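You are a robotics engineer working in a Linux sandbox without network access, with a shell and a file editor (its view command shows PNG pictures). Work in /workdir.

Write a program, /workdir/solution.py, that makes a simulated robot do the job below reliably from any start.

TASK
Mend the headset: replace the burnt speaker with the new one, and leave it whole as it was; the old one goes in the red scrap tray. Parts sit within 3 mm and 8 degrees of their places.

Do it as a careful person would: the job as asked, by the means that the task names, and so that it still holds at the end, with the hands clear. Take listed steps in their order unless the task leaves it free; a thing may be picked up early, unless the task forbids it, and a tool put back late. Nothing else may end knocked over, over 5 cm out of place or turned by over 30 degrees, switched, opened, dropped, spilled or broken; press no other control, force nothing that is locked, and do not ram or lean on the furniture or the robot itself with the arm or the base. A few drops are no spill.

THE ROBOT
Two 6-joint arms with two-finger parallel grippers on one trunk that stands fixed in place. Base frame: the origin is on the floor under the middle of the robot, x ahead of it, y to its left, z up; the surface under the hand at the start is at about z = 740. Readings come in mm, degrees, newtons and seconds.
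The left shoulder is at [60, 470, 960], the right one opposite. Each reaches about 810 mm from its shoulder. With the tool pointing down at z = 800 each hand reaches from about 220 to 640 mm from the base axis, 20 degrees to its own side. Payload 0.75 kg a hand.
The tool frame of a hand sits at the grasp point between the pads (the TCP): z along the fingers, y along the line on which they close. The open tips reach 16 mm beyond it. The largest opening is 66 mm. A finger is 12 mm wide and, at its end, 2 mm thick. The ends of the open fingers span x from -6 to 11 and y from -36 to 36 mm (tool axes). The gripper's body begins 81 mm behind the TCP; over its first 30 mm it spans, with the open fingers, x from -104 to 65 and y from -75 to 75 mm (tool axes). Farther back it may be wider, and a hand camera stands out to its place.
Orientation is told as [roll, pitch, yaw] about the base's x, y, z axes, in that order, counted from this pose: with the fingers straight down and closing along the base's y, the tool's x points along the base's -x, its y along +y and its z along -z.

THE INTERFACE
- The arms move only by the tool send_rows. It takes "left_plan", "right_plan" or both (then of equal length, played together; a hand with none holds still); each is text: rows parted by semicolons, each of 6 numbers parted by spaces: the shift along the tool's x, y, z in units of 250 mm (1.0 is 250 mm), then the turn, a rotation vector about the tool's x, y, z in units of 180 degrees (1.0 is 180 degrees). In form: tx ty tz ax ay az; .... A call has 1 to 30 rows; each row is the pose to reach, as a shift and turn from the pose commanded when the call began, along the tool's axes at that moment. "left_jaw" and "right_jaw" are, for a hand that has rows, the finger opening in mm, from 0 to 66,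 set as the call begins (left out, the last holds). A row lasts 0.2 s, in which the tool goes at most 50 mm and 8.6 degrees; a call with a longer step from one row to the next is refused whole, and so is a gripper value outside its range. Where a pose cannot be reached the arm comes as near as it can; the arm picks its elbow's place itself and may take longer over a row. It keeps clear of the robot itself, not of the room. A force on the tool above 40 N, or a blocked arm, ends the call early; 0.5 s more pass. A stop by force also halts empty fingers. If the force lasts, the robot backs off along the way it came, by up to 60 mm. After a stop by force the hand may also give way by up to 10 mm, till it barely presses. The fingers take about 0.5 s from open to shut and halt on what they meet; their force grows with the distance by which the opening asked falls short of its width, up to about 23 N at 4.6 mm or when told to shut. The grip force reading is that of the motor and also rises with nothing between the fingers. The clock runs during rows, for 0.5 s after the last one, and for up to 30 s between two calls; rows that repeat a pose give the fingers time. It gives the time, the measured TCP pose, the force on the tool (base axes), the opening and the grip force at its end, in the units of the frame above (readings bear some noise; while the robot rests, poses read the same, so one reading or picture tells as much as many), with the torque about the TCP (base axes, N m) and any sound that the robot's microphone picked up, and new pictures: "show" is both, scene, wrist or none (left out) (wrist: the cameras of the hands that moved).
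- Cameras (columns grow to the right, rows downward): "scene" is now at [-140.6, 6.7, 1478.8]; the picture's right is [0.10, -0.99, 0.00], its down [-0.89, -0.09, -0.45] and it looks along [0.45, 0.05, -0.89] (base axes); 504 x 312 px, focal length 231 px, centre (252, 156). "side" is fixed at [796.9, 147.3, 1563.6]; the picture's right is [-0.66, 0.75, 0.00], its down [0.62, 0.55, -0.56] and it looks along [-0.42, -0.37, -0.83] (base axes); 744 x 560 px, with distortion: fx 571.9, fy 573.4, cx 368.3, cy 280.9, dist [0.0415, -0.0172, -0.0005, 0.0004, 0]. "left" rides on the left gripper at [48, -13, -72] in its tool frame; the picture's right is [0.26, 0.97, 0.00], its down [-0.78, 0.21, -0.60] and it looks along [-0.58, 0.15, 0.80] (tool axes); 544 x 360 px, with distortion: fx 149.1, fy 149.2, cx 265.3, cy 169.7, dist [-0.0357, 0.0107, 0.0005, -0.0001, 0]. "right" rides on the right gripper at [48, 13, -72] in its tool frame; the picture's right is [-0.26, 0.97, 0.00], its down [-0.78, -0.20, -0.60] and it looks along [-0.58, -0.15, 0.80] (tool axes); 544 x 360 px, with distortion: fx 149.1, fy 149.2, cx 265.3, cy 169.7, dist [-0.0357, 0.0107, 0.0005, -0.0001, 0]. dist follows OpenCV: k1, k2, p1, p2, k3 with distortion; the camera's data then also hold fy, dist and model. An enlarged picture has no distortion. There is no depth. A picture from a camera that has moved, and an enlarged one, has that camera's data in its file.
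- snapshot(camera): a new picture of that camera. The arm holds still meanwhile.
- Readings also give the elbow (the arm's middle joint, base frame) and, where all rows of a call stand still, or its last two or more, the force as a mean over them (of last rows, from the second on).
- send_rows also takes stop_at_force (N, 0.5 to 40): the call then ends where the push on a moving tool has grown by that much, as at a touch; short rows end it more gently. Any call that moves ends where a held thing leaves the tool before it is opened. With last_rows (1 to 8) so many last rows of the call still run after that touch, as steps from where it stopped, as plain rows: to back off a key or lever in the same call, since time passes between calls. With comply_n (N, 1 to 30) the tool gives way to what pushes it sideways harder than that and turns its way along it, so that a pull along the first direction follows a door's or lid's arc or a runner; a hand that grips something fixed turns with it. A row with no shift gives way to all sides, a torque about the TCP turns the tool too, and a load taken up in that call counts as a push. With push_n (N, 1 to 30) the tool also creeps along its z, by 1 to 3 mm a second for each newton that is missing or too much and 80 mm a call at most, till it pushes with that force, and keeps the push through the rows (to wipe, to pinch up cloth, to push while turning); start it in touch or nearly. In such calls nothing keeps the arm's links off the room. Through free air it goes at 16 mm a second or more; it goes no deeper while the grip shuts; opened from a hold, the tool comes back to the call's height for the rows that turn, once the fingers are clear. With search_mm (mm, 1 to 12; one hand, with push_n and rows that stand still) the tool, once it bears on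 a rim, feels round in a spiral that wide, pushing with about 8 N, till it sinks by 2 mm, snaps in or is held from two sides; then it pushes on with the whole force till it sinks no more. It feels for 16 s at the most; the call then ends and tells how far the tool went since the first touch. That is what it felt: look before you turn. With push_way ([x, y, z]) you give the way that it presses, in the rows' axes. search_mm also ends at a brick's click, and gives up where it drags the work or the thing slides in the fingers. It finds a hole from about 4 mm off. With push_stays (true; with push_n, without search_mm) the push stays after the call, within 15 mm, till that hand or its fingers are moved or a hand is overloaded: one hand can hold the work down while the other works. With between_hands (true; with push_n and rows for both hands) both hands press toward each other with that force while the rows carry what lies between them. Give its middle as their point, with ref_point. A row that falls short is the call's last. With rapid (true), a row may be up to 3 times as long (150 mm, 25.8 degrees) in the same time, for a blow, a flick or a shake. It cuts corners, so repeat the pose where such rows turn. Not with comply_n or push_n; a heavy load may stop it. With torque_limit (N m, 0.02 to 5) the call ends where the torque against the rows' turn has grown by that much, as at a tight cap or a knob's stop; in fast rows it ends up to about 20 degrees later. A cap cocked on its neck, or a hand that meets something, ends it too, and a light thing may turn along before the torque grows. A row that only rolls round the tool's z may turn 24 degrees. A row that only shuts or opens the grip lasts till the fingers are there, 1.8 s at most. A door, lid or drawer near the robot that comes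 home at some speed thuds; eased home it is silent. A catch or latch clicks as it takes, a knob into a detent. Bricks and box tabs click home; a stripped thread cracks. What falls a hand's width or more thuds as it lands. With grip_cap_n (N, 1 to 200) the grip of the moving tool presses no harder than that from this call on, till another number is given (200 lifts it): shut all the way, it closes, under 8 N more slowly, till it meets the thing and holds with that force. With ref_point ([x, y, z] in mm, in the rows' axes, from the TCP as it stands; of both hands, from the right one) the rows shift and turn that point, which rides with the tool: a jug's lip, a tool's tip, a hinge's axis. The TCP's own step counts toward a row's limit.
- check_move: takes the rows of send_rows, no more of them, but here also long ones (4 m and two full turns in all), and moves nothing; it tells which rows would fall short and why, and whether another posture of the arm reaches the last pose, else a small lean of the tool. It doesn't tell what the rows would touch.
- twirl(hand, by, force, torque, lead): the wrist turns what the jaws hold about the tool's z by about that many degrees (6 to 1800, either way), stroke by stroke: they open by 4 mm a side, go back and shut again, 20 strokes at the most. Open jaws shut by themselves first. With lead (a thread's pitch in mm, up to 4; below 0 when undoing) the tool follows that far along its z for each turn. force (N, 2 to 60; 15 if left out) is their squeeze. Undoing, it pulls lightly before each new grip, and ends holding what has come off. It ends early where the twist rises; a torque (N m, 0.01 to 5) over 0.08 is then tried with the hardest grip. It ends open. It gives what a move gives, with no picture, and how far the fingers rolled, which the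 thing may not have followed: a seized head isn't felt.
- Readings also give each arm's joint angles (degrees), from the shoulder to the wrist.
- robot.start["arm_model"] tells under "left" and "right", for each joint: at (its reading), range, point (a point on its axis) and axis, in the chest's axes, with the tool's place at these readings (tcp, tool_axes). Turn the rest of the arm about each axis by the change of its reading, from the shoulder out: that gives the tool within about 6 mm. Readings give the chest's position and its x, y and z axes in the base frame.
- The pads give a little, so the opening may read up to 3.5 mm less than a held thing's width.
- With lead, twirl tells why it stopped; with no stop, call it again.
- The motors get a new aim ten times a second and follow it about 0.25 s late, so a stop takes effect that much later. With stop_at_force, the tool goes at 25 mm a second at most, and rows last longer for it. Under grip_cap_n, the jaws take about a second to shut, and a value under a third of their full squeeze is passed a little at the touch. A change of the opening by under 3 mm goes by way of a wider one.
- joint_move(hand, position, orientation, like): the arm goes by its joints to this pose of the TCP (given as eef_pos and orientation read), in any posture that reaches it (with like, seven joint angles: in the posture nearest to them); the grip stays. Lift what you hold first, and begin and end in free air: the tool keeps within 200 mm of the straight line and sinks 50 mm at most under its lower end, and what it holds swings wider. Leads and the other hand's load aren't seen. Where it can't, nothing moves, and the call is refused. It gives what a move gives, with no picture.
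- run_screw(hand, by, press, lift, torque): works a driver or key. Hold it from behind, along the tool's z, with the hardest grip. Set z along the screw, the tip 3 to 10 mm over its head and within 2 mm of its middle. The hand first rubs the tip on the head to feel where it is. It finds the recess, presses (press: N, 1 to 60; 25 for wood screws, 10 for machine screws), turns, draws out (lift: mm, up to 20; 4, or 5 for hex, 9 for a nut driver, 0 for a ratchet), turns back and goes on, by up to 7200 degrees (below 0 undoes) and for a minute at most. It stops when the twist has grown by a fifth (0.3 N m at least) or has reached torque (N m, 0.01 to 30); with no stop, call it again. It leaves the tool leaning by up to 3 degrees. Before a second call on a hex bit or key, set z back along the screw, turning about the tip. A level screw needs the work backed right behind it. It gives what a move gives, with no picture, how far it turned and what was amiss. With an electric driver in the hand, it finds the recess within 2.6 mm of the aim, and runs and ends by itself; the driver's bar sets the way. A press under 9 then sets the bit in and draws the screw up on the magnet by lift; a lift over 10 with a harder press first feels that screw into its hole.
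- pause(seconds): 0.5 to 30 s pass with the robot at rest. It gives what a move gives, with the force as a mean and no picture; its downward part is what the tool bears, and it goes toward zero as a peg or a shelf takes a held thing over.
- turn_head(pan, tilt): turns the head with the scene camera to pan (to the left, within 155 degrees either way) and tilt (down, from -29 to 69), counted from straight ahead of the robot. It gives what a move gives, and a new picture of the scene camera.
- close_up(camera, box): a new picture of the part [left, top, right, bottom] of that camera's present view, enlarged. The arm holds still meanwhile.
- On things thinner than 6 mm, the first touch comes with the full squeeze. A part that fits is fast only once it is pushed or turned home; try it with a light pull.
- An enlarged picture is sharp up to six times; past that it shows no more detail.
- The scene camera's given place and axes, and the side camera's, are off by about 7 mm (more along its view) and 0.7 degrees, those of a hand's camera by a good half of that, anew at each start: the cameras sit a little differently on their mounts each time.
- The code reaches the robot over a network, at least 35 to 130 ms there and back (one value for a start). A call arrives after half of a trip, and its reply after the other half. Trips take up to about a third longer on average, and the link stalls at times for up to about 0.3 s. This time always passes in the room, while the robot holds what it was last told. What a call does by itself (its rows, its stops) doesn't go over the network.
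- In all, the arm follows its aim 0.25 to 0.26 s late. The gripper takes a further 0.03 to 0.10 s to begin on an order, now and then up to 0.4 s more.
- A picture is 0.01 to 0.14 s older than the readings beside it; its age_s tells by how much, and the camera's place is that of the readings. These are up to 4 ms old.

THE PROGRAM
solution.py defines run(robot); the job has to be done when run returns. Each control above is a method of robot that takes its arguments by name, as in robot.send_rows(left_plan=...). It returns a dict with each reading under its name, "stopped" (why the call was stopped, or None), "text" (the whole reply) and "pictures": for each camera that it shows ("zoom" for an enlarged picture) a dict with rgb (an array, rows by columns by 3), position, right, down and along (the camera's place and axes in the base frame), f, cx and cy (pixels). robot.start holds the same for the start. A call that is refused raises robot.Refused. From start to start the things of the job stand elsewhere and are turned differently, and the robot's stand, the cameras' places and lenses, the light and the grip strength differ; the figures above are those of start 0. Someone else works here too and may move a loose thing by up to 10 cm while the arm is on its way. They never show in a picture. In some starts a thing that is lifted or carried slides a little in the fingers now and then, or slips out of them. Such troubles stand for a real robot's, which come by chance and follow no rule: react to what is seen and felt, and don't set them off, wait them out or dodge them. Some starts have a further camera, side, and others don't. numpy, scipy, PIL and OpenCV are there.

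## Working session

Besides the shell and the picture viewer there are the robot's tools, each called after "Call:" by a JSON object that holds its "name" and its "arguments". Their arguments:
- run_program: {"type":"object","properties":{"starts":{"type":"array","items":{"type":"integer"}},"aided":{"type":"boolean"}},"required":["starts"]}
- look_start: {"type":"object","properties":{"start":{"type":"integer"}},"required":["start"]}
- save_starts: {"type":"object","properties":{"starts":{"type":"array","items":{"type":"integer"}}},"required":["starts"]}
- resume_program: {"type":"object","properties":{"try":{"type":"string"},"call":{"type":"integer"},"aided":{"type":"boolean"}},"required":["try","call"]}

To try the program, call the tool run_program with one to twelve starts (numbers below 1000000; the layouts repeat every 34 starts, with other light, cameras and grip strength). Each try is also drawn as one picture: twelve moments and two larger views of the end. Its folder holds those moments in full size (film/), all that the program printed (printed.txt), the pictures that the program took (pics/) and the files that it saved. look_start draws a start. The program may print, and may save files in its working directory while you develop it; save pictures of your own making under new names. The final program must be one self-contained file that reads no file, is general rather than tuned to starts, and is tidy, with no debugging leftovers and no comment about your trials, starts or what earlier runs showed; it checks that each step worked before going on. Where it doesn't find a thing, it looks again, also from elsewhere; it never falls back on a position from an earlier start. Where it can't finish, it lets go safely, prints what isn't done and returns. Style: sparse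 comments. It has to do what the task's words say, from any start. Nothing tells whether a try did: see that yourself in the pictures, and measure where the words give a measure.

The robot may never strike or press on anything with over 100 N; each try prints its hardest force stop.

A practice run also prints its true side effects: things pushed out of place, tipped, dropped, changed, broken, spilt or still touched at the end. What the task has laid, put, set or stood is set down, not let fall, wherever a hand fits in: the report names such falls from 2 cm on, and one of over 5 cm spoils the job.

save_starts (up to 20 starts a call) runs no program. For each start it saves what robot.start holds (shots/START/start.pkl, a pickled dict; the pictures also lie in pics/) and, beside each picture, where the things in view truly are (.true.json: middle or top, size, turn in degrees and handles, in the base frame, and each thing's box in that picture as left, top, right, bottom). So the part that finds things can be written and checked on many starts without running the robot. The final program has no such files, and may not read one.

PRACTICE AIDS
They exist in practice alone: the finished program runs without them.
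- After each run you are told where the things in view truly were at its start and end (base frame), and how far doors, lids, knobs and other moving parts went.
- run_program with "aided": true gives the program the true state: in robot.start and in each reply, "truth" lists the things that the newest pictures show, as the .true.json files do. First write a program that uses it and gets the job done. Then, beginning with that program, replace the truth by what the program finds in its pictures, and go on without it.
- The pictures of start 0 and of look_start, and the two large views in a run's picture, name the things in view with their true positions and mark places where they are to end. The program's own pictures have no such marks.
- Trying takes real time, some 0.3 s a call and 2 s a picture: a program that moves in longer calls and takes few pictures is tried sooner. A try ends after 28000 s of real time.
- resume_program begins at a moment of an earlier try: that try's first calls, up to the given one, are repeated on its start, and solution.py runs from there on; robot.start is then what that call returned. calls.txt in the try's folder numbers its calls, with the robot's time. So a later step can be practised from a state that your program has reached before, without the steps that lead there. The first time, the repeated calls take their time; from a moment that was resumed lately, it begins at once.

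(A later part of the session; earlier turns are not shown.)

```bash
cd /workdir && cat src/f_job.py
```

```text
# ---------------------------------------------------------------- the job

# How far (mm and degrees) a known thing may seem off after a long move, and after a short one.
WIDE, NARROW = vec(3, 3, 3, 2, 2, 2.5), vec(.8, .8, .8, .5, .5, .6)
STAND_OFF = 20.


class Lost(Exception):
    """The part is not in the fingers, or not where it was thought to be."""


class Job:
    def __init__(self, robot):
        self.robot = robot
        self.hands = [Hand(robot, side) for side in ('left', 'right')]
        self.cup, self.rack = Pose(UP * CUP_Z, np.eye(3)), Pose(RACK, np.eye(3))
        self.pad = Part('ear pad', PAD, 44, 26, 13 * UP, 13, 16, 32, 2, snaps=True, tone=-1)
        self.screen = Part('dust screen', SCREEN, 27.5, 7, 10 * UP, 6, 55, 66, -1.8, snaps=True)
        self.pins = [Part('pin', PIN, 4.5, 19, corner + 2.5 * UP, 9.7, 9, 18, 3.7, snaps=True, spins=True)
                     for corner in CORNERS]
        self.plate = Part('plate', PLATE, 39, 12, 6 * UP, 10.5, 51, 62, 0)
        self.gasket = Part('gasket', GASKET, 23, 7, 7 * UP, 4.5, 46, 57, -1.5)
        self.old = Part('burnt speaker', SPEAKER, 20, 14, UP, 6, 40, 51, 1.2, spins=True, tone=-1)
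        self.new = Part('new speaker', SPEAKER, 20, 14, UP, 6, 40, 51, 1.2, spins=True, tone=1)
        self.new.where = 'unknown'
        self.parts = [self.pad, self.screen, *self.pins, self.plate, self.gasket, self.old, self.new]
        self.head = self.head_turn = self.tray = self.holding = self.held = None
        self.slots, self.perch = {}, vec(1, 1, 14)

    # ------------------------------------------------------------ what is where

    def seat(self, part):
        return shifted(self.cup, part.seat)

    def slot(self, pin):
        return shifted(self.rack, RACK_HOLES[self.slots[pin]])

    def things(self, but=None):
        blocks = [(*self.cup.p[:2], 41.5, self.cup.p[2])]
        if self.tray is not None:
            blocks += [(*(self.tray + 50 * u)[:2], 9, self.tray[2] + 16) for u in SPOKES[::3]]
        for part in self.parts:
            if part is self.plate and part is not but:
                x, y, _, top = part.block()
                blocks += [(x, y, 25.5, top), (x, y, 39, top - 9.5)]
            elif part is not but and part.where != 'unknown':
                blocks.append(part.block())
        return np.r_[HEADSET, blocks]

    def blocks(self, but=None):
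        return np.r_[self.things(but), RACK_BLOCKS]

    def look(self, hand):
        return hand.look(self.things(self.holding), self.holding and self.holding.rim(self.held))

    def set_cup(self, pose):
        self.cup = pose
        for part in self.parts:
            if part.where == 'cup':
                part.pose = self.seat(part)

    def see_cup(self, view, doubt, front=()):
        """Measure the cup by its face, or by the plate on it."""
        front = list(front)
        for part in self.parts:
            if part.where == 'cup' and part is not self.plate:
                front.append((part.shape[:2] if part in self.pins else part.shape, part.pose))
            elif part.where == 'cup':
                pose, share = fit(PLATE, view, part.pose, doubt, front)
                pose = shifted(pose, -part.seat)
                break
        else:
            pose, share = fit(CUP, view, self.cup, doubt, front)
        if share > .5:
            self.set_cup(pose)
        return share > .5

    def see_cradle(self, view, front):
        pose, share = fit(CRADLE, view, Pose(self.cup.p - self.perch, np.eye(3)), (2.5, 2.5, 2.5, .4, .4, .1),
                          [*front, (CUP_BODY, self.cup)])
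        return pose.p if share > .6 else None

    def track_cup(self, view, _, front):
        """Under a wide part the cup is hidden, but the cradle in which it lies is not."""
        cradle = self.see_cradle(view, front)
        if cradle is not None:
            self.set_cup(Pose(cradle + self.perch, self.cup.R))
        return cradle is not None

    def see_rack(self, view, doubt, front=()):
        pins = [pin for pin in self.pins if pin.where == 'rack']
        shape = pin_heads(RACK_HOLES[[self.slots[pin] for pin in pins]]) + RACK_TOP
        pose, share = fit(shape, view, self.rack, doubt * vec(.7, 1, .7, .4, .4, .4), front)
        if share > .5:
            self.rack = pose
            for pin in pins:
                pin.pose = self.slot(pin)
        return share > .5

    def hole_filled(self, view, pin):
        middle = self.slot(pin).p
        hole, around = (np.median(sample(view.rgb[..., 0], view.project(middle + SPOKES * r))) for r in (1, 3.9))
        return hole > .65 * around

    def rests(self, part, P):
        """The ways in which a part may lie about there: on the cup, against it or beside it."""
        away = (P - self.cup.p) * (1, 1, 0)
        top = max([other.block()[3] for other in self.parts if other.where == 'cup'] + [self.cup.p[2]])
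        if norm(away) < 45:
            for sunk in (0, 8):
                yield Pose(vec(P[0], P[1], top + part.height / 2 - sunk), np.eye(3))
        if 35 < norm(away) < 45 + part.radius:
            yield Pose(vec(P[0], P[1], (top + BOARD_Z + part.height) / 2), rot(np.cross(UP, unit(away)) * 22))
        if norm(away) > 25 + part.radius:
            yield from resting(P, part.height)

    def plausible(self, part, view, pose):
        """Whether that is no other thing: it stands free, and is as light or as dark as the part."""
        others = np.array([HEADSET[1]] + [other.block() for other in self.parts if other is not part and (
            other.where in ('loose', 'rack') or other.where == 'cup' and other.shape is part.shape)])
        free = np.linalg.norm(others[:, :2] - pose.p[:2], axis=1) > .6 * (others[:, 2] + part.radius)
        top = sample(view.rgb, view.project(SPOKES * part.radius * .72 @ pose.R.T + shifted(pose, UP * 6).p))
        return free.all() and (part.where != 'unknown' or part.tone * (np.median(top[:, 0]) - 150) >= 0)

    def identify(self, part, view, near):
        """Fit a loose part whose tilt and turn are not well known."""
        yaw = level(near.R)[1]
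        guesses = [near] + [Pose(p, R @ rot([0, 0, yaw])) for p, R in self.rests(part, near.p)]
        doubt = vec(4, 4, 3, 8, 8, .1)
        if part is self.plate:
            guesses = [Pose(p, R @ rot([0, 0, turn])) for turn in (0, -60, 60) for p, R in guesses]
            doubt[5] = 15
        best, good = (None, 0), .55 if part is self.pad else .75
        for guess in guesses:
            pose, share = fit(part.shape, view, guess, doubt)
            if share > best[1] and self.plausible(part, view, pose):
                best = pose, share
            if best[1] > good + .08:
                break
        if best[1] > .72 * good:
            part.pose, part.where = best[0], 'loose'
        return best[1] > .72 * good

    def hunt(self, part, view, zoom, middle, half):
        """Search a view for the part, and check the likeliest places in enlarged pictures."""
        poses = [pose for cell in grid(half, (40, 40)) for pose in self.rests(part, np.r_[cell + middle[:2], 0])]
        found = [(pose, share) for pose, share in search(part.shape, view, poses)
                 if share > .35 and self.plausible(part, view, pose)]
        tried = []
        for pose, _ in sorted(found, key=lambda result: -result[1]):
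            if len(tried) < 3 and all(norm(pose.p - p) > 15 for p in tried):
                tried.append(pose.p)
                pose = Pose(pose.p, pose.R @ rot([0, 0, level(part.pose.R)[1]]))
                if self.identify(part, zoom(part.rim(pose, 10)), pose):
                    return True
        return False

    def head_zoom(self, P):
        view = View(self.robot.close_up(camera='scene', box=self.head.box(P))['pictures']['zoom'], self.head.gain)
        return view.at(self.head.p, self.head_turn @ view.R)

    def overviews(self):
        """Pictures of the whole workplace with a way to enlarge them: from the head, then from the hands."""
        self.withdraw()
        for y in (-200, 110):
            yield self.head_zoom(vec(-25, y, BOARD_Z) + SPOKES * (160, 200, 0)), self.head_zoom
        for hand, y in zip(self.hands[::-1] * 2, (-270, 190, -100, 30)):
            self.travel(hand, self.station(hand, vec(-20, y, 0)))
            yield self.look(hand), hand.zoom

    def locate(self, part, hand=None):
        part.where = 'unknown'
        if hand:
            view = self.look(hand)
            near = Pose(next(self.rests(part, part.pose.p)).p, rot([0, 0, level(part.pose.R)[1]]))
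            if (self.identify(part, hand.zoom(part.rim(near, 20)), near)
                    or self.hunt(part, view, hand.zoom, near.p, (120, 120))):
                return
        for view, zoom in self.overviews():
            if self.hunt(part, view, zoom, vec(-30, -40, 0), (160, 360)):
                return
        raise Trouble('the %s is nowhere to be seen' % part.name)

    def locate_tray(self):
        for view, _ in self.overviews():
            tray, _ = find_tray(view, (0, -40), (200, 400))
            if tray is not None:
                self.tray = tray
                return
        raise Trouble('the scrap tray is nowhere to be seen')

    def survey(self):
        self.withdraw()
        for pan, tilt in ((0, 60), (0, 50), (15, 55), (-15, 55), (0, 40)):
            view = View(self.robot.turn_head(pan=pan, tilt=tilt)['pictures']['scene'])
            found = find_board(view)
            if found:
                break
        else:
            raise Trouble('the board with the headset is nowhere to be seen')
        board, self.head = found
        self.head_turn = self.head.R @ view.R.T
        for hand in self.hands:
            hand.board = board
        self.locate_tray()
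        self.locate(self.new)

    # ------------------------------------------------------------ moving about

    def station(self, hand, P, z=860):
        """A pose high over this place."""
        arm = (P - hand.shoulder()) * (1, 1, 0)
        return Pose((hand.shoulder() + unit(arm) * min(norm(arm), 1400 - z)) * (1, 1, 0) + z * UP, tool(bearing(arm)))

    def withdraw(self, but=None):
        for hand, side in zip(self.hands, (1, -1)):
            if hand.out and hand is not but:
                p, R = hand.pose()
                if p[2] < 850:
                    hand.go(vec(p[0], p[1], 850), R, straight=True)
                hand.go(*compose(inverse(hand.board), Pose(vec(300, side * 430, 930), tool(-15 * side))))
                hand.out = False

    def enter(self, hand, P):
        """Bring a hand from its rest to the board, and let it learn where it is."""
        self.withdraw(but=hand)
        hand.out = True
        for x, y in ((0, 0), (-50, 0), (30, 60), (30, -60)):
            if not hand.known:
                hand.go(*self.station(hand, vec(x, y, 0), 920))
                if hand.calibrate():
                    self.look(hand)
        if not hand.known:
            raise Trouble('the %s hand does not see the board' % hand.side)
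        hand.go(*self.station(hand, P))
        self.look(hand)

    def check_hold(self, hand):
        part = self.holding
        if part:
            part.pose = compose(hand.pose(), self.held)
            if hand.dropped or hand.gap < .5 * part.width:
                raise Lost

    def travel(self, hand, pose):
        """Go there over whatever lies between, no higher than need be."""
        if not hand.out:
            self.enter(hand, pose.p)
        start, q = hand.pose(), hand.reach(*pose)
        if norm((pose.p - start.p)[:2]) > 10 or norm(rotvec(pose.R @ start.R.T)) > 12:
            count = int(max(norm(pose.p - start.p) / 160, abs(q - hand.q).max() / 70)) + 1
            path = [hand.pose(hand.q + (q - hand.q) * t) for t in np.linspace(0, 1, 6 * count + 1)]
            points = hand_points(hand.gap)
            if self.holding:
                points = np.r_[points, self.holding.rim(self.held)]
            P = np.concatenate([points @ R.T + p * (1, 1, 0) for p, R in path])
            blocks = self.blocks(self.holding)
            near = np.linalg.norm(P[:, None, :2] - blocks[:, :2], axis=-1) < blocks[:, 2] + 10
            z = (np.where(near, blocks[:, 3], BOARD_Z + 19).max(1) - P[:, 2]).max() + 13
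            if start.p[2] < z - 3:
                hand.go(vec(*start.p[:2], z), start.R, straight=True)
                self.check_hold(hand)
            for p, R in path[6::6]:
                hand.go(vec(*p[:2], max(z, pose.p[2], min(p[2], z + 25))), R)
                self.check_hold(hand)
        if norm(hand.pose().p - pose.p) > 3:
            hand.go(*pose)
            self.check_hold(hand)

    def stand_off(self, hand, pose):
        self.travel(hand, Pose(pose.p + STAND_OFF * hand.slant(*pose), pose.R))

    def close_in(self, hand, target, within, judge=lambda: True):
        """Come down on the target from the stand-off, again and again till it is met; judge measures on the way."""
        def miss():
            (p, R), now = target(), hand.pose(hand.landed)
            lead = shifted(self.held, -UP * self.holding.height / 2).p if self.holding else 0 * UP
            return p + (R - now.R) @ lead - now.p, norm(rotvec(R @ now.R.T))
        slant, hand.heard = hand.slant(*target()), ''
        for attempt in range(5):
            step, turn = miss()
            if norm((step + STAND_OFF * slant) * (1, 1, .5)) > 2 or turn > 1:
                hand.go(target().p + STAND_OFF * slant, target().R)
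            hand.go(target().p + 11 * slant, target().R)
            judge()
            if miss()[1] > 2.5 and attempt < 2:
                continue
            for height in (5, 0):
                hand.glide(miss()[0] + height * slant)
            if judge() and norm(miss()[0][:2]) < within * (1 + attempt / 4):
                break
        self.check_hold(hand)

    def lower(self, hand, z, step=4, most=4):
        """Go on straight down to that height, or till the hand is held up by most; gives what is left to go."""
        due, led = hand.pose(hand.landed).p[2], 0
        soft = np.clip(norm((hand.pose().p - hand.shoulder())[:2]) / 560, .5, 1)
        while True:
            left, lag = hand.pose().p[2] - z, hand.pose().p[2] - due
            if left < .8 or lag > most * soft or 'snap' in hand.heard:
                break
            drop = max(left / np.ceil(left / step / soft), 1.2)
            lead = 1.15 * (lag + drop) * (lag > 2.2 * soft)
            hand.glide((led - lead) * hand.give() - drop * UP, loaded=lead + led > 0)
            due, led = due - drop, lead
        self.check_hold(hand)
        return left

    def rise(self, hand, heights):
        p, R = hand.pose()
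        for height in heights:
            hand.go(p + height * UP, R, straight=True)
            self.check_hold(hand)

    def work(self, hand, pose, way, limit):
        """Pull (way 1) or push (-1) toward the pose, ever harder, till it is reached or a catch gives."""
        force = 1.
        while force < limit:
< truncated lines 321-421 >
...eld, PIN_GRIP * UP)
            x = unit(np.cross((0, 1, 0), R[:, 2]))
            grip = Pose(p * (1, 0, 1), np.c_[x, (0, 1, 0), np.cross(x, (0, 1, 0))])
            local = local.within(grip)
            held, share = fit(HELD_PIN, local, HERE, (.5, .25, 1.2, 1, 7, .1), grain=(.5, 1, .6, 90, 2, 90))
            if share < .85:
                other = fit(HELD_PIN, local, HERE, (2.5, .25, 3, 1, 14, .1), grain=(.8, 1, .8, 90, 3.5, 90))
                held, share = other if other[1] > share + .1 else (held, share)
            held = shifted(compose(grip, held), -PIN_GRIP * UP)
            held = Pose(held.p, swing(R[:, 2], held.R[:, 2]) @ R)
        else:
            turn = 1.5 if part is self.plate else .1
            held, share = fit(part.shape, local, self.held, (1.5, 1, 1.5, 2, 3, turn))
            if share < (.55 if part is self.pad else .75):
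                held, share = max((held, share), fit(part.shape, local, self.held, (4, 2, 4, 4, 10, 3 * turn)),
                                  key=lambda result: result[1])
        if share > .4:
            self.held = held
        self.check_hold(hand)

    def aim(self, hand, goal):
        """The pose of the hand that puts the held part on the goal, upright as far as the arm can."""
        part = self.holding
        R = goal.R if part is self.plate else swing(part.pose.R[:, 2], goal.R[:, 2]) @ part.pose.R
        foot = UP * part.height / 2
        for share in (1, .7, .4, 0):
            turned = rot(share * rotvec(R @ part.pose.R.T)) @ part.pose.R
            pose = compose(Pose(goal.p + (turned - R) @ foot, turned), inverse(self.held))
            if hand.solve(pose.p + (STAND_OFF + part.depth) * hand.slant(*pose), pose.R) is not None:
                break
        return pose

    def set_down(self, hand, goal):
        part = self.holding
        self.travel(hand, compose(Pose(goal.p + 20 * UP, goal.R), inverse(self.held)))
        self.look(hand)
        self.see_held(hand, hand.zoom(part.rim(margin=8)))
        p, R = self.aim(hand, goal)
        hand.heard = ''
        for height in (17, 10):
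            hand.go(p + height * hand.slant(p, R), R)
        hand.glide(p + 5 * UP - hand.pose().p)
        self.lower(hand, p[2] - 7)
        hand.glide(.3 * UP)
        part.pose, part.where = Pose(part.pose.p, goal.R), 'loose'
        self.release(hand, part)
        if not self.measure(hand, part):
            raise Lost

    def ease(self, hand, goal):
        """Turn a held pin about its axis if the arm then reaches the goal better; tells whether it did."""
        p, R = self.aim(hand, goal)
        angles = np.arange(-6, 7) * 10.
        turns = np.array([[rot([0, 0, angle]) for angle in angles]])
        p, R = goal.p + turns @ (p - goal.p), turns @ R
        cost = (strain(hand, p, R) + crowding(self.holding, p, R, self.blocks(self.holding)))[0] + abs(angles) / 20
        if cost.min() < cost[6] - 2:
            self.stand_off(hand, Pose(p[0, cost.argmin()] + 13 * UP, R[0, cost.argmin()]))
        return cost.min() < cost[6] - 2

    def insert(self, hand, goal, where):
        """Put the held part into the cup or the rack; tells whether it went in, and was let go."""
        part, is_pin = self.holding, self.holding in self.pins
        goal_of, see = (self.slot, self.see_rack) if where == 'rack' else (
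            self.seat, self.track_cup if part.radius > 30 else self.see_cup)
        catch = part.snaps and where == 'cup'
        clear = UP * (part.depth + 3)

        def judge(doubt=NARROW):
            """See the part and its goal in one picture."""
            self.check_hold(hand)
            view = hand.zoom(np.r_[part.rim(margin=4), part.rim(goal_of(part), 21 if is_pin else 51 - part.radius)])
            self.see_held(hand, view)
            return any(see(view, d, [(part.shape, part.pose)]) for d in (doubt, WIDE))

        def over():
            p, R = self.aim(hand, goal_of(part))
            return Pose(p + clear, R)

        def off():
            judge()
            return shifted(part.pose, -UP * part.height / 3).p - shifted(goal_of(part), -UP * part.height / 3).p

        self.stand_off(hand, compose(Pose(goal.p + clear, goal.R), inverse(self.held)))
        self.look(hand)
        judge(WIDE)
        if where == 'rack' and self.ease(hand, goal_of(part)):
            self.look(hand)
            judge(WIDE)
        for attempt in range(12 if is_pin else 3):
            if attempt:
                self.rise(hand, [part.depth, part.depth + STAND_OFF])
                judge(2 * NARROW)
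                # Later tries aim a little around the place that the pictures give.
                clear[:2] = .5 * attempt ** .5 * heading(bearing(hand.pose().R[:, 0]) + 137 * (attempt - 1))[:2]
            self.close_in(hand, over, .6 if is_pin or part is self.plate else .8, judge)
            home = Pose(vec(*hand.pose(hand.landed).p[:2], (over().p - clear)[2]), hand.pose().R)
            if part is self.plate:
                self.lower(hand, home.p[2] + 1, 3, 3)
            else:
                short = self.lower(hand, home.p[2] - 1.5, 3, 6.5 if is_pin else 4) - 1.5
            if 'snap' in hand.heard or part is self.pad:
                break
            if is_pin:
                inside = short < (6.5 if catch else 4)
            else:
                miss = off()
                inside = miss[2] < (part.depth - 2 if catch else 4 if part is self.plate else 2) and norm(miss[:2]) < 2.5
            if inside and catch:
                self.work(hand, Pose(home.p - 4 * UP, home.R), -1, 12)
                if is_pin and attempt < 4 and 'snap' not in hand.heard:
                    inside = hand.pose().p[2] - home.p[2] < 1.5
            if inside:
                break
        else:
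            if is_pin or part is self.plate:
                self.rise(hand, [part.depth, part.depth + 10])
                return False
        for _ in range(3 * (part is self.plate)):
            if norm(miss[:2]) > .55:
                hand.glide(-.8 * miss * (1, 1, 0))
                miss = off()
        part.where, part.pose = where, goal_of(part)
        self.release(hand, part)
        return True

    def press(self, hand, part):
        """Press a part home with the fingertips."""
        R = hand.pose().R
        p = shifted(self.seat(part), UP * part.height / 2).p - R @ vec(4.5 * np.sign(-R[2, 0]), 0, 0)
        over = Pose(p + 9 * UP, R)
        self.stand_off(hand, over)
        hand.grip({self.pad: 66, self.screen: 30}.get(part, 0))
        self.close_in(hand, lambda: over, .8)
        self.lower(hand, p[2])
        self.work(hand, Pose(p - 4 * UP, R), -1, 24)
        self.rise(hand, [6, 18])
        hand.grip(part.opening)

    def seated(self, hand, part, slack=0.):
        """Whether a close picture shows the part in its place; if not, it counts as loose."""
        view = hand.zoom(part.rim(margin=26 if part in self.pins else max(52 - part.radius, 12)))
        part.where = 'loose'
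        shape = PIN[:2] if part in self.pins else PAD_ON_CUP if part is self.pad else part.shape
        part.pose, share = fit(shape, view, part.pose, (1.5, 1.5, 2.5, 4, 4, 3 if part is self.plate else .1))
        front = [(shape, part.pose)]
        if part.radius > 30:
            self.track_cup(view, WIDE, front)
        elif any(self.see_cup(view, doubt, front) for doubt in (2 * NARROW, WIDE)):
            cradle = self.see_cradle(view, front)
            if cradle is not None:
                self.perch = self.cup.p - cradle
        p, R = compose(inverse(self.seat(part)), part.pose)
        aside = norm(p[:2]) + (.5 + .5 * abs(wrap(level(R)[1], 90))) * (part is self.plate)
        if part.snaps and 'snap' in hand.heard or (share > .4 and aside < 2 + slack and p[2] < 1.5 + slack + part.snaps
                                                   and angle_between(R[:, 2], UP) < 2.5 + slack + 4 * part.snaps):
            part.where = 'cup'
            self.set_cup(shifted(part.pose, -part.seat) if part is self.plate else self.cup)
        return part.where == 'cup'

    def inspect(self, part):
        hand = self.plan(part, self.seat(part)).hand or self.hands[0]
        self.travel(hand, self.station(hand, self.cup.p, 805))
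        hand.grip(66)
        hand.heard = ''
        self.look(hand)
        return self.seated(hand, part, .3)

    # ------------------------------------------------------------ the steps

    def carry(self, part, goal_of, finish):
        """Take a part and finish with it, finding it again wherever it gets lost."""
        for _ in range(10):
            try:
                if finish(*self.pick(part, goal_of())):
                    return
            except Lost:
                self.holding = None
                hand = next(hand for hand in self.hands if hand.out)
                if hand.gap < part.opening - 4:
                    hand.grip(part.opening)
                p, R = hand.pose()
                hand.go(vec(p[0], p[1], max(p[2], 835)), R, straight=True)
                hand.grip(66)
                if part.where in ('cup', 'rack'):
                    part.pose = self.seat(part) if part.where == 'cup' else self.slot(part)
                    self.look(hand)
                else:
                    self.locate(part, hand)
        raise Trouble('the %s does not stay in the fingers or in its place' % part.name)

    def parking(self, part):
        """A free place on the board that one hand reaches well from where the part is."""
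        spots = grid((BOARD_SIZE / 2 - part.radius - 8) // 10 * 10, (10, 10)) + BOARD_MIDDLE[:2]
        blocks = np.r_[self.blocks(part), [(0, 0, 50, 0), (*LABEL[:2], 25, 0), (*RACK[:2] - (0, 40), 40, 0),
                                           (*RACK[:2] + (0, 40), 40, 0), (*self.tray[:2], 62, 0)]]
        room = (np.linalg.norm(spots[:, None] - blocks[:, :2], axis=-1) - blocks[:, 2]).min(1) - part.radius
        far = [[(np.linalg.norm(P - hand.shoulder()[:2], axis=-1) - 530).clip(0) / 30 for P in (part.pose.p[:2], spots)]
               for hand in self.hands]
        cost = np.min([a ** 2 + b ** 2 for a, b in far], 0) + np.linalg.norm(spots, axis=1) / 60
        best = spots[(cost + ((24 - room).clip(0) / 3) ** 2).argmin()]
        return Pose(vec(*best, BOARD_Z + part.height / 2), rot([0, 0, level(part.pose.R)[1]]))

    def lay_aside(self, part):
        def finish(hand, goal):
            self.set_down(hand, goal)
            return True
        self.carry(part, lambda: self.parking(part), finish)

    def rack_pins(self):
        costs = np.zeros((4, 4))
        for k, pin in enumerate(self.pins):
            blocks = self.blocks(pin)
            here = efforts(self.hands, pin, pin.pose, blocks)
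            for hole in range(4):
                self.slots[pin] = hole
                there = efforts(self.hands, pin, self.slot(pin), blocks)
                costs[k, hole] = (here.min(-1) + there.min(-1)).min()
        order = min(itertools.permutations(range(4)), key=lambda holes: (costs[range(4), holes] ** 2).sum())
        self.slots = dict(zip(self.pins, order))
        for pin in self.pins:
            self.carry(pin, lambda: self.slot(pin), self.to_rack)

    def to_rack(self, hand, goal):
        pin = self.holding
        if not self.insert(hand, goal, 'rack'):
            raise Trouble('the pin does not go into the rack')
        if not self.measure(hand, pin):
            pin.where = 'loose'
            raise Lost
        return True

    def scrap(self, part):
        def goal_of():
            return Pose(self.tray + UP * part.height / 2, np.eye(3))

        def finish(hand, goal):
            for _ in range(3):
                self.travel(hand, compose(Pose(goal_of().p + 35 * UP, goal.R), inverse(self.held)))
                tray, _ = find_tray(self.look(hand), self.tray[:2], (130, 130))
                if tray is None:
                    raise Trouble('the scrap tray is gone')
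                moved_by, self.tray = norm(tray - self.tray), tray
                if moved_by < 12:
                    break
            self.set_down(hand, Pose(goal_of().p, goal.R))
            return norm((part.pose.p - self.tray)[:2]) < 28
        self.carry(part, goal_of, finish)

    def put_back(self, part):
        def finish(hand, goal):
            if self.insert(hand, goal, 'cup'):
                if part.snaps and 'snap' not in hand.heard:
                    self.press(hand, part)
                self.seated(hand, part, .2 * attempt)
            elif part in self.pins:
                self.to_rack(hand, Pose(self.slot(part).p, level(self.rack.R)[0] @ rot([0, 0, level(part.pose.R)[1]])))
            else:
                self.set_down(hand, self.parking(part))
            return True
        for attempt in range(6):
            self.carry(part, lambda: self.seat(part), finish)
            if part.where == 'cup':
                return
            if part is self.plate or part is self.gasket and attempt:
                self.clear_cup(part)
            elif part.where == 'rack' and all(pin.where == 'rack' for pin in self.pins):
                self.clear_cup(self.plate)
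                self.put_back(self.plate)
        raise Trouble('the %s does not go into its place' % part.name)

    def clear_cup(self, part):
        """Lay the part aside, and see to it that the one under it sits right."""
        if norm((part.pose.p - self.cup.p)[:2]) < 45 + part.radius:
            self.lay_aside(part)
        under = self.gasket if part is self.plate else self.new
        if not self.inspect(under):
            self.put_back(under)

    def steps(self):
        yield 'find the headset, the tray and the new speaker', self.survey
        for part in (self.pad, self.screen):
            yield 'take off the ' + part.name, lambda part=part: self.lay_aside(part)
        yield 'pull the pins', self.rack_pins
        for part in (self.plate, self.gasket):
            yield 'take off the ' + part.name, lambda part=part: self.lay_aside(part)
        yield 'put the burnt speaker in the tray', lambda: self.scrap(self.old)
        for part in (self.new, self.gasket, self.plate, *self.pins[::-1], self.screen, self.pad):
            yield 'fit the ' + part.name, lambda part=part: self.put_back(part)

    def let_go(self):
        hand = next((hand for hand in self.hands if hand.out), None)
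        try:
            if self.holding:
                self.rise(hand, [10])
                self.set_down(hand, self.parking(self.holding))
        except (Lost, Trouble):
            hand.grip(60)
        try:
            self.withdraw()
        except Trouble as trouble:
            print('The hand is not clear: %s.' % trouble)


def run(robot):
    job = Job(robot)
    steps = list(job.steps())
    try:
        while steps:
            steps[0][1]()
            steps.pop(0)
    except Trouble as trouble:
        print('Stopped: %s. Not done: %s.' % (trouble, '; '.join(name for name, _ in steps)))
    job.let_go()
```

```bash
cd /workdir && sed -n 316,425p src/f_job.py
```

```text
    def work(self, hand, pose, way, limit):
        """Pull (way 1) or push (-1) toward the pose, ever harder, till it is reached or a catch gives."""
        force = 1.
        while force < limit:
            z = hand.pose().p[2]
            if ('pop' if way > 0 else 'snap') in hand.heard or (z - pose.p[2]) * way > -.5:
                break
            miss = hand.go(vec(*pose.p[:2], z + 1.8 * way), pose.R, force=-way * force)
            force = max(0, force - way * miss[2])
            self.check_hold(hand)
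        hand.go(vec(*pose.p[:2], hand.pose().p[2]), pose.R, force=0)
        return force < limit or ('pop' if way > 0 else 'snap') in hand.heard

    # ------------------------------------------------------------ taking and putting

    def plan(self, part, goal):
        blocks = self.blocks(part)
        return choose(self.hands, part, goal, *(efforts(self.hands, part, pose, blocks) for pose in (part.pose, goal)))

    def measure(self, hand, part, doubt=WIDE):
        """Fit the part where it should be, in a close picture."""
        if part.where == 'rack':
            view = hand.zoom(part.rim(margin=26))
            return self.see_rack(view, doubt) and self.hole_filled(view, part)
        if part.where != 'cup':
            return self.identify(part, hand.zoom(part.rim(margin=12)), part.pose)
        view = hand.zoom(part.rim(margin=26 if part in self.pins else max(48 - part.radius, 12)))
        if part is self.pad:
            pose, share = fit(PAD_ON_CUP, view, part.pose, doubt * (1, 1, 1, 1, 1, .1))
            if share > .45:
                self.set_cup(Pose(shifted(pose, -part.seat).p, self.cup.R))
            return share > .45
        seen = self.see_cup(view, doubt)
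        if part is self.plate:
            return seen
        if part in self.pins:
            pose, share = fit(PIN[1:2], view, part.pose, (.6, .6, .4, 1, 1, .1))
        else:
            pose, share = fit(part.shape, view, part.pose, (2, 2, 2, 1.5, 1.5, .1))
        if share > .4:
            part.pose = Pose(pose.p, part.pose.R)
        return share > .4 and (seen or part not in self.pins)

    def pick(self, part, goal):
        """Take the part with a grip that suits its goal, and draw it clear; gives the hand and the goal, turned."""
        def over():
            p, R = compose(part.pose, inverse(grip.held))
            return Pose(vec(p[0], p[1], part.block()[3] + 3.5), R)
        for _ in range(5):
            grip, before = self.plan(part, goal), part.pose
            hand = grip.hand
            if hand is None or grip.cost > 150:
                raise Trouble('no hand gets at the %s' % part.name)
            self.stand_off(hand, over())
            if abs(hand.gap - part.opening) > 2:
                hand.grip(part.opening)
            self.look(hand)
            if not self.measure(hand, part):
                raise Lost
            if norm(part.pose.p - before.p) < 9 and norm(rotvec(part.pose.R @ before.R.T)) < 7:
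                break
        if part in self.pins:
            self.close_in(hand, over, .9, lambda: self.measure(hand, part, NARROW) or self.measure(hand, part))
        else:
            self.close_in(hand, over, 1.2)
        # The pad is held best with the inner finger down on the screen.
        deeper = 3 * (part is self.pad and norm((part.pose.p - self.cup.p)[:2]) < 10)
        if self.lower(hand, compose(part.pose, inverse(grip.held)).p[2] - deeper) > 2.5 + deeper:
            raise Lost
        if part in self.pins and self.measure(hand, part, 2 * NARROW):
            if abs(compose(inverse(hand.pose()), part.pose).p - grip.held.p)[0] > 2.2:
                raise Lost
        hand.grip(0, 25 if part.snaps else 15, 7)
        if not part.width - 4 < hand.gap < part.width + 3:
            raise Lost
        self.holding, loose = part, part.where == 'loose'
        self.held = compose(inverse(hand.pose()), part.pose)
        if part.snaps and norm(part.pose.p - self.seat(part).p) < 7:
            p, R = hand.pose()
            # A hard pull cocks the part, so a fresh grip is tried before a harder pull.
            part.tugs += 1
            if not self.work(hand, Pose(p + 20 * UP, R), 1, np.clip(6 + 3 * part.tugs, 11, 20)):
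                hand.go(p + UP, R, straight=True)
                raise Lost
            heights = [5]
        else:
            heights = [8] if loose else [4, 9, 15]
        part.where = 'hand'
        self.rise(hand, heights)
        return hand, Pose(goal.p, level(goal.R)[0] @ rot([0, 0, level(before.R)[1] + grip.turn]))

    def release(self, hand, part):
        self.holding = None
        hand.grip(part.opening - 3)
        self.rise(hand, [5, part.height / 2 - part.hold + 14])

    def see_held(self, hand, view):
        """Measure how the part sits in the fingers."""
        part, local = self.holding, view.within(hand.pose())
        if part in self.pins:
            # A pin stays midway between the fingers, but it slides and swivels there.
            local.free = np.ones_like(local.free)
            for hull in FINGER:
                local.cover(on_finger(hull, np.sign(local.p[1]), hand.gap), 1)
            p, R = shifted(self.held, PIN_GRIP * UP)
            x = unit(np.cross((0, 1, 0), R[:, 2]))
            grip = Pose(p * (1, 0, 1), np.c_[x, (0, 1, 0), np.cross(x, (0, 1, 0))])
            local = local.within(grip)
            held, share = fit(HELD_PIN, local, HERE, (.5, .25, 1.2, 1, 7, .1), grain=(.5, 1, .6, 90, 2, 90))
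```

```bash
cd /workdir && cat src/d_parts.py src/e_plan.py
```

```text
# ---------------------------------------------------------------- the look of the parts

ANY, DARK, RED, ORANGE, BLUE = (0, 0, 0), (0, 0, -1), (1, -1, 0), (1, 0, -1), (0, -2, 2)
SPOKES = circle(0, 1, 72)[:, 0]
CORNERS = 23. * np.array([(1, 1, 0), (-1, 1, 0), (-1, -1, 0), (1, -1, 0)])
RACK_HOLES = np.outer((-60, -20, 20, 60), (0, 1, 0))
GRILLE = np.array([n * heading(90 + 360 * k / n) for n in (6, 12, 18) for k in range(n)])
PIN_GRIP = 6.
Solid = collections.namedtuple('Solid', 'profile tint hollow middle', defaults=(ANY, False, np.zeros(3)))
Lines = collections.namedtuple('Lines', 'edges tint', defaults=(ANY,))
Circles = collections.namedtuple('Circles', 'radius z middles tint', defaults=(np.zeros((1, 3)), ANY))

# A shape lists turned solids (corners r, z about the part's middle) and circles on them, the upper ones first.
ARC = SPOKES[:19:2, :2]
CUSHION = np.r_[(ARC ** .64 * (8.15, 14) + (35.85, -1))[2:], ARC ** .72 * (-8.15, 13) + (35.85, 0), [(43.8, 4)]]
PAD = [Solid(CUSHION, ANY, True),
       Solid(np.concatenate([CUSHION] + [ARC ** .5 * (s, -12.5) + (35.85, -.5) for s in (-8.15, 8.15)]), ANY, True)]
PAD_ON_CUP = [Solid(np.r_[CUSHION, [(27.5, .5)]], ANY, True)]
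SCREEN = [Solid([(27.5, 3.5), (27.5, -3.3)], RED)]
GASKET = [Solid([(23, 3.5), (22.9, -3.6), (16.5, 2.5), (16.5, 3.4)], ORANGE, True)]
SPEAKER = [Circles(7.55, 6.6), Circles(17.4, 7), Solid([(18.2, 6.55), (20, 5.3), (19.9, -.9)])]
PIN, HELD_PIN = ([Circles(3.82, z + 9.4), Solid([(3.85, z + 9.4), (4.45, z + 8.6), (4.42, z + .5)]),
                  Solid([(1.95, z + .5), (1.9, z - 7.9), (1, z - 9.35)])] for z in (0, -PIN_GRIP))
PLATE = [Circles(1.33, 6, GRILLE), Solid([(25.25, 5.75), (25.5, -3.4)]), Circles(3, -3.45, CORNERS),
         Solid([(39.05, -3.75), (39.05, -5.6)], BLUE)]
RACK_TOP = [Circles(3.15, 0, RACK_HOLES), Circles(2.35, -1.2, RACK_HOLES, DARK),
            Lines(rectangle((0, 0, 0), (22, 142), 0, (100, 12)))]
CUP = [Circles(2.25, -.3, CORNERS), Circles(27.9, 0), Circles(41.25, 0)]
CUP_BODY = [Solid([(43, 0), (43, -10)])]
CRADLE = [Solid([(47.2, 4.5), (47.2, -4.5)], ORANGE)]


def pin_heads(middles):
    return [Circles(3.82, 9.4, middles)] + [PIN[1]._replace(middle=p) for p in middles]


def silhouette(solid, view):
    """The outline of a solid, seen in its own frame; it is then covered in the view."""
    profile, view = np.array(solid.profile, float), view.at(view.p - solid.middle, view.R)
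    sight = profile @ (1, 1j) - (SPOKES @ view.p + 1j * view.p[2])[:, None]
    angle = np.angle(sight / sight.mean(1, keepdims=True)) * np.sign(view.p[2] - profile[:, 1].mean())
    edges, outlines = [], []
    for sign, corner in ((1, angle.argmax(1)), (-1, angle.argmin(1)))[:1 + solid.hollow]:
        line = (SPOKES * profile[corner, :1] + UP * profile[corner, 1:])[np.arange(-1, len(SPOKES))]
        uv = view.project(line)
        way = np.r_[0, np.linalg.norm(np.diff(uv, axis=0), axis=1).cumsum()]
        count = int(np.clip(way[-1] / 5, 12, 80))
        at = (np.arange(count) + .5) * way[-1] / count
        P, ahead = (np.transpose([np.interp(at + d, way, c) for c in line.T]) for d in (0, .01))
        edge = np.stack([P + solid.middle, unit(ahead - P), sign * unit(P * (1, 1, 0))], 1)
        edges.append(edge[view.shows(view.project(P))])
        outlines.append(uv.round().astype(np.int32))
    cv2.fillPoly(view.free, outlines, 0)
    cv2.polylines(view.free, outlines, True, 0, 2)
    return np.concatenate(edges)


def trace(shape, view, pose, front=()):
    """The edges of a part that the parts in front leave in view (in its own frame), and their tints."""
    free = view.free.copy()
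    for pieces, at in list(front) + [(shape, pose)]:
        found, local = [], view.within(at)
        local.free = free
        for piece in pieces:
            if isinstance(piece, Solid):
                edges = silhouette(piece, local)
            elif isinstance(piece, Lines):
                edges = piece.edges[local.shows(local.project(piece.edges[:, 0]))]
            else:
                count = int(np.clip(piece.radius * view.scale(at.p) * 1.2, 6, 72))
                edges = np.tile(circle(UP * piece.z, piece.radius, count), (len(piece.middles), 1, 1))
                edges[:, 0] += np.repeat(piece.middles, count, 0)
                edges = edges[local.shows(local.project(edges[:, 0]))]
            found.append((edges, np.tile(vec(*piece.tint), (len(edges), 1))))
    return [np.concatenate(part) for part in zip(*found)]


def moved(pose, x):
    return Pose(pose.p + x[:3], rot(x[3:]) @ pose.R)


def scan(shape, view, pose, steps, grain, front=()):
    """How well the picture matches the part after each of these small moves."""
    edges, tints = trace(shape, view, pose, front)
    if len(edges) < 10:
        return np.zeros(len(steps))
    keep = np.linspace(0, len(edges) - 1, min(len(edges), 120)).astype(int)
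    n = view.within(pose).normals(edges[keep])[1]
    uv, J = jacobian(lambda x: view.within(moved(pose, x)).project(edges[keep, 0]), np.zeros(6))
    uv = uv + np.moveaxis(J @ steps.T, -1, 0)
    blur = max(.7, .4 * grain * view.scale(pose.p))
    image = view.tones(round(blur * 2) / 2)
    drop = contrast(sample(image, uv - 1.3 * blur * n) - sample(image, uv + 1.3 * blur * n), tints[keep])
    return (np.tanh(drop / .25) * view.shows(uv)).sum(1) / max(len(keep), 30)


def settle(shape, view, pose, doubt, x, front=()):
    """Fit a part to the picture from the move x on; gives its pose and the share of its edges that were found."""
    info, scale = np.diag(doubt ** -2), view.scale(pose.p)
    for span in np.maximum(vec(1.6, 1, .6, .4) * scale, 1.5):
        edges, tints = trace(shape, view, moved(pose, x), front)
        if len(edges) < 15:
            return pose, 0.
        uv, n = view.within(moved(pose, x)).normals(edges)
        seen, drop = find_steps(view.tones(0), uv, n, span, max(1, span / 6), tints)
        ok = (drop > .06) & view.shows(seen)
        if ok.sum() < 8:
            return pose, 0.

        def miss(y):
            return ((view.within(moved(pose, y)).project(edges[ok, 0]) - seen[ok]) * n[ok]).sum(1)
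        x, _ = robust_fit(miss, x, 0 * x, info, span / 3, max(.5, span / 5) * np.sqrt(ok.sum() / 20), 3)
    return moved(pose, x), (abs(miss(x)) < max(.8, .25 * scale)).sum() / len(edges)


def grid(reach, grain):
    axes = [np.linspace(-r, r, 2 * int(round(r / g)) + 1) * (r > g / 2) for r, g in zip(reach, grain)]
    return np.stack(np.meshgrid(*axes), -1).reshape(-1, len(reach))


def peaks(steps, score, count, apart):
    for _ in range(count):
        best = steps[score.argmax()]
        yield best
        score = np.where(np.linalg.norm(steps - best, axis=1) < apart, -1, score)


def fit(shape, view, pose, doubt, front=(), grain=None):
    """Like settle, from a guess that is off by up to twice the doubt (mm and degrees)."""
    doubt = vec(*doubt)
    side = max(1., doubt[:2].max() / 3)
    steps = grid(2 * doubt, grain or (side, side, 4, 90, 90, 4))
    score = scan(shape, view, pose, steps, side, front) - .005 * ((steps / doubt) ** 2).sum(1)
    fits = []
    for x in peaks(steps, score, 3, 2.5 * side):
        fits.append(settle(shape, view, pose, doubt, x, front))
        if fits[-1][1] > .85:
            break
    return max(fits, key=lambda result: result[1])


def ground(P):
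    return np.where((abs(P[..., :2] - BOARD_MIDDLE[:2]) < BOARD_SIZE / 2).all(-1), BOARD_Z, TABLE_Z)


def resting(P, height):
    """The ways in which a part may lie there: flat, or tipped over the board's edge."""
    yield Pose(vec(P[0], P[1], ground(P) + height / 2), np.eye(3))
    out = abs(P[:2] - BOARD_MIDDLE[:2]) - BOARD_SIZE / 2
    if -20 < out.max() < 35:
        k = out.argmax()
        axis = np.cross(UP, np.eye(3)[k] * np.sign(P[k] - BOARD_MIDDLE[k]))
        for tilt in (18, 38):
            yield Pose(vec(P[0], P[1], TABLE_Z + height / 2 + tilt / 6), rot(axis * tilt))


def search(shape, view, poses):
    """Where the picture may show the part, within 20 mm of these poses, with the share of its edges found there."""
    steps, found = grid((20, 20, 0, 0, 0, 0), (2.5,) * 6), []
    for pose in poses:
        if view.shows(view.project(pose.p)) and view.scale(pose.p) > .45:
            score = scan(shape, view, pose, steps, 2.5)
            found.append((score.max(), moved(pose, steps[score.argmax()])))
    found.sort(key=lambda result: -result[0])
    return [fit(shape, view, pose, (2.5, 2.5, 3, 8, 8, .1)) for _, pose in found[:14]]


def find_tray(view, middle, half):
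    """The middle of the tray's floor and how sure that is."""
    rgb, seen, P = overhead(view, middle, np.add(half, 50), BOARD_Z + 9, .5)
    votes = np.where(rgb[..., 0] > 1.7 * rgb[..., 1:].max(-1) + 25, 1, -1) * seen.astype(np.float32)
    offsets, best = grid((66, 66), (2, 2)), (0, None)
    for yaw in range(0, 90, 10):
        square = abs(offsets @ rot([0, 0, yaw])[:2, :2]).max(1).reshape(67, 67)
        kernel = ((square < 44) * 1. - ((square > 48) & (square < 58))).astype(np.float32)
        score = cv2.filter2D(votes, -1, kernel / abs(kernel).sum(), borderType=cv2.BORDER_CONSTANT)
        if score.max() > best[0]:
            best = score.max(), P.reshape(-1, 3)[score.argmax()]
    if best[0] < .4:
        return None, 0
    floor = ground(best[1]) + 4
    return view.on_plane(view.project(best[1]), floor + 5)[0] - 5 * UP, best[0]


# ---------------------------------------------------------------- choosing a grip

class Part:
    """A part of the headset. Its pose is that of its middle, which seat counts from the cup's face.

    It goes in by depth. The fingers open to opening, and take it with their tips hold over its middle.
    """

    def __init__(self, name, shape, radius, height, seat, depth, width, opening, hold, snaps=False, spins=False, tone=0):
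        self.name, self.shape, self.radius, self.height, self.seat, self.depth = name, shape, radius, height, seat, depth
        self.width, self.opening, self.hold = width, opening, hold
        self.snaps, self.spins, self.tone = snaps, spins, tone
        self.pose, self.where, self.tugs = Pose(UP * CUP_Z + seat, np.eye(3)), 'cup', 0

    def rim(self, pose=None, margin=0):
        p, R = pose or self.pose
        return np.concatenate([SPOKES[::6] * (self.radius + margin) + UP * s * self.height / 2
                               for s in (-1, 1)]) @ R.T + p

    def block(self):
        return [*self.pose.p[:2], self.radius, self.rim()[:, 2].max()]


CUP_Z = 767.
YAWS = np.arange(0, 360, 10)
LEANS = np.arange(-24, 37, 4)
Grip = collections.namedtuple('Grip', 'cost hand held turn')


def hand_points(gap):
    points = [(65, y, -88) for y in (-30, 0, 30)] + [(-104, y, -97) for y in (-40, 0, 40)]
    points += [(x, y, -97) for x in (-30, 30) for y in (-75, 75)]
    for d in (0, 3, 6, 9, 14, 22, 32, 44, 56):
        section = [(4.9 + .2 * d, 0), (-4.9 - .36 * d, 0), (0, 0), (4.9 + .2 * d, 2 + .44 * d),
                   (-4.9 - .36 * d, 2 + .44 * d), (0, 2 + .44 * d)]
        points += [(x, s * (gap / 2 + y), -d) for x, y in section for s in (-1, 1)]
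    return np.array(points, float)


def holds(part):
    """Ways to hold a level part: the fingertips' places and turns about its middle (kind by yaw), and their costs."""
    is_pin = part.shape is PIN
    sides = (-36, 36) if part.shape is PAD else (0,)
    p, R, cost = [], [], []
    for lean, side, ahead in itertools.product(LEANS, sides, (-3, -1.5, 0, 1.5, 3, 4.5) if is_pin else (0,)):
        sin, cos = np.sin(np.radians(lean)), np.cos(np.radians(lean))
        off_pad = abs(ahead * cos - 3 * sin) * is_pin
        if off_pad < 3.6:
            p.append(vec(ahead, side, part.hold + 3.5 * abs(sin) * (not is_pin)))
            R.append(tool(0, lean))
            cost.append(((lean - (16 if is_pin else 4)) / 14) ** 2 + (off_pad / 1.8) ** 2)
    turns = np.array([rot([0, 0, yaw]) for yaw in YAWS])
    return np.einsum('yij,kj->kyi', turns, p), np.einsum('yij,kjl->kyil', turns, R), np.array(cost)[:, None]


def crowding(part, p, R, blocks):
    """The cost of how near the hand comes to other things in these poses."""
    points = np.concatenate([hand_points(part.opening), hand_points(part.width)[12:40]])
    P = (p[..., None, :] + points @ np.swapaxes(R, -1, -2)).astype(np.float32)
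    low = (P[..., 2] - ground(P)).min(-1)
    clear = np.full(p.shape[:-1], 9.)
    for x, y, radius, top in blocks[np.linalg.norm(blocks[:, :2] - p[0, 0, :2], axis=1) < blocks[:, 2] + 170]:
        gap = np.maximum(np.hypot(P[..., 0] - x, P[..., 1] - y) - radius, 2 * (P[..., 2] - top))
        clear = np.minimum(clear, gap.min(-1))
    return ((4 - clear).clip(0) / 1.7) ** 2 + 30 * (1 - clear).clip(0) + 30 * (.3 - low).clip(0)


def strain(hand, p, R):
    """The cost of these poses to the arm: a long reach, a wrist that is twisted far, or one that is hardly bent."""
    arm = p - R[..., 2] * WRIST - hand.shoulder()
    reach = np.linalg.norm(arm, axis=-1)
    twist = np.degrees(np.arccos((unit(arm[..., :2]) * -unit(R[..., :2, 0])).sum(-1).clip(-1, 1)))
    pitch = np.arcsin(arm[..., 2:] / reach[..., None]) - np.arccos((reach[..., None] / ARM).clip(0, 1))
    forearm = unit(arm * (1, 1, 0)) * np.cos(pitch) + UP * np.sin(pitch)
    bend = np.degrees(np.arccos((forearm * R[..., 2]).sum(-1).clip(-1, 1)))
    return (((reach - 540).clip(0) / 18) ** 2 + 3 * (reach - 588).clip(0) + (twist / 90) ** 2 + (twist - 150).clip(0)
            + ((32 - bend).clip(0) / 6) ** 2)


def efforts(hands, part, pose, blocks):
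    """For each hand, the cost of each hold on the part in this pose."""
    p, R, cost = holds(part)
    tilt = level(pose.R)[0]
    p, R = p @ tilt.T + pose.p, tilt @ R
    slant = np.degrees(np.arccos(-R[..., 2, 2].clip(-1, 1)))
    cost = cost / 2 + crowding(part, p, R, blocks) + ((slant - 25).clip(0) / 8) ** 2 + (8 * R[..., 2, 1]) ** 2
    return np.array([cost + strain(hand, p, R) for hand in hands])


def choose(hands, part, goal, here, there):
    """The cheapest grip that suits both ends of a carry, and the turn about the vertical between them."""
    p, R, _ = holds(part)
    yaw = level(part.pose.R)[1]
    turns = wrap(YAWS) if part.spins else [wrap(level(goal.R)[1] - yaw)]
    total = np.stack([here + np.roll(there, -int(round(turn / 10)), -1) + abs(turn) / 120 for turn in turns], -1)
    for index in np.argsort(total, axis=None)[:60]:
        h, kind, k, t = np.unravel_index(index, total.shape)
        held = inverse(compose(Pose(np.zeros(3), rot([0, 0, -yaw])), Pose(p[kind, k], R[kind, k])))
        end = Pose(goal.p, level(goal.R)[0] @ rot([0, 0, yaw + turns[t]]))
        if all(hands[h].solve(*compose(pose, inverse(held))) is not None for pose in (part.pose, end)):
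            return Grip(total[h, kind, k, t], hands[h], held, turns[t])
    return Grip(np.inf, None, None, 0)
```

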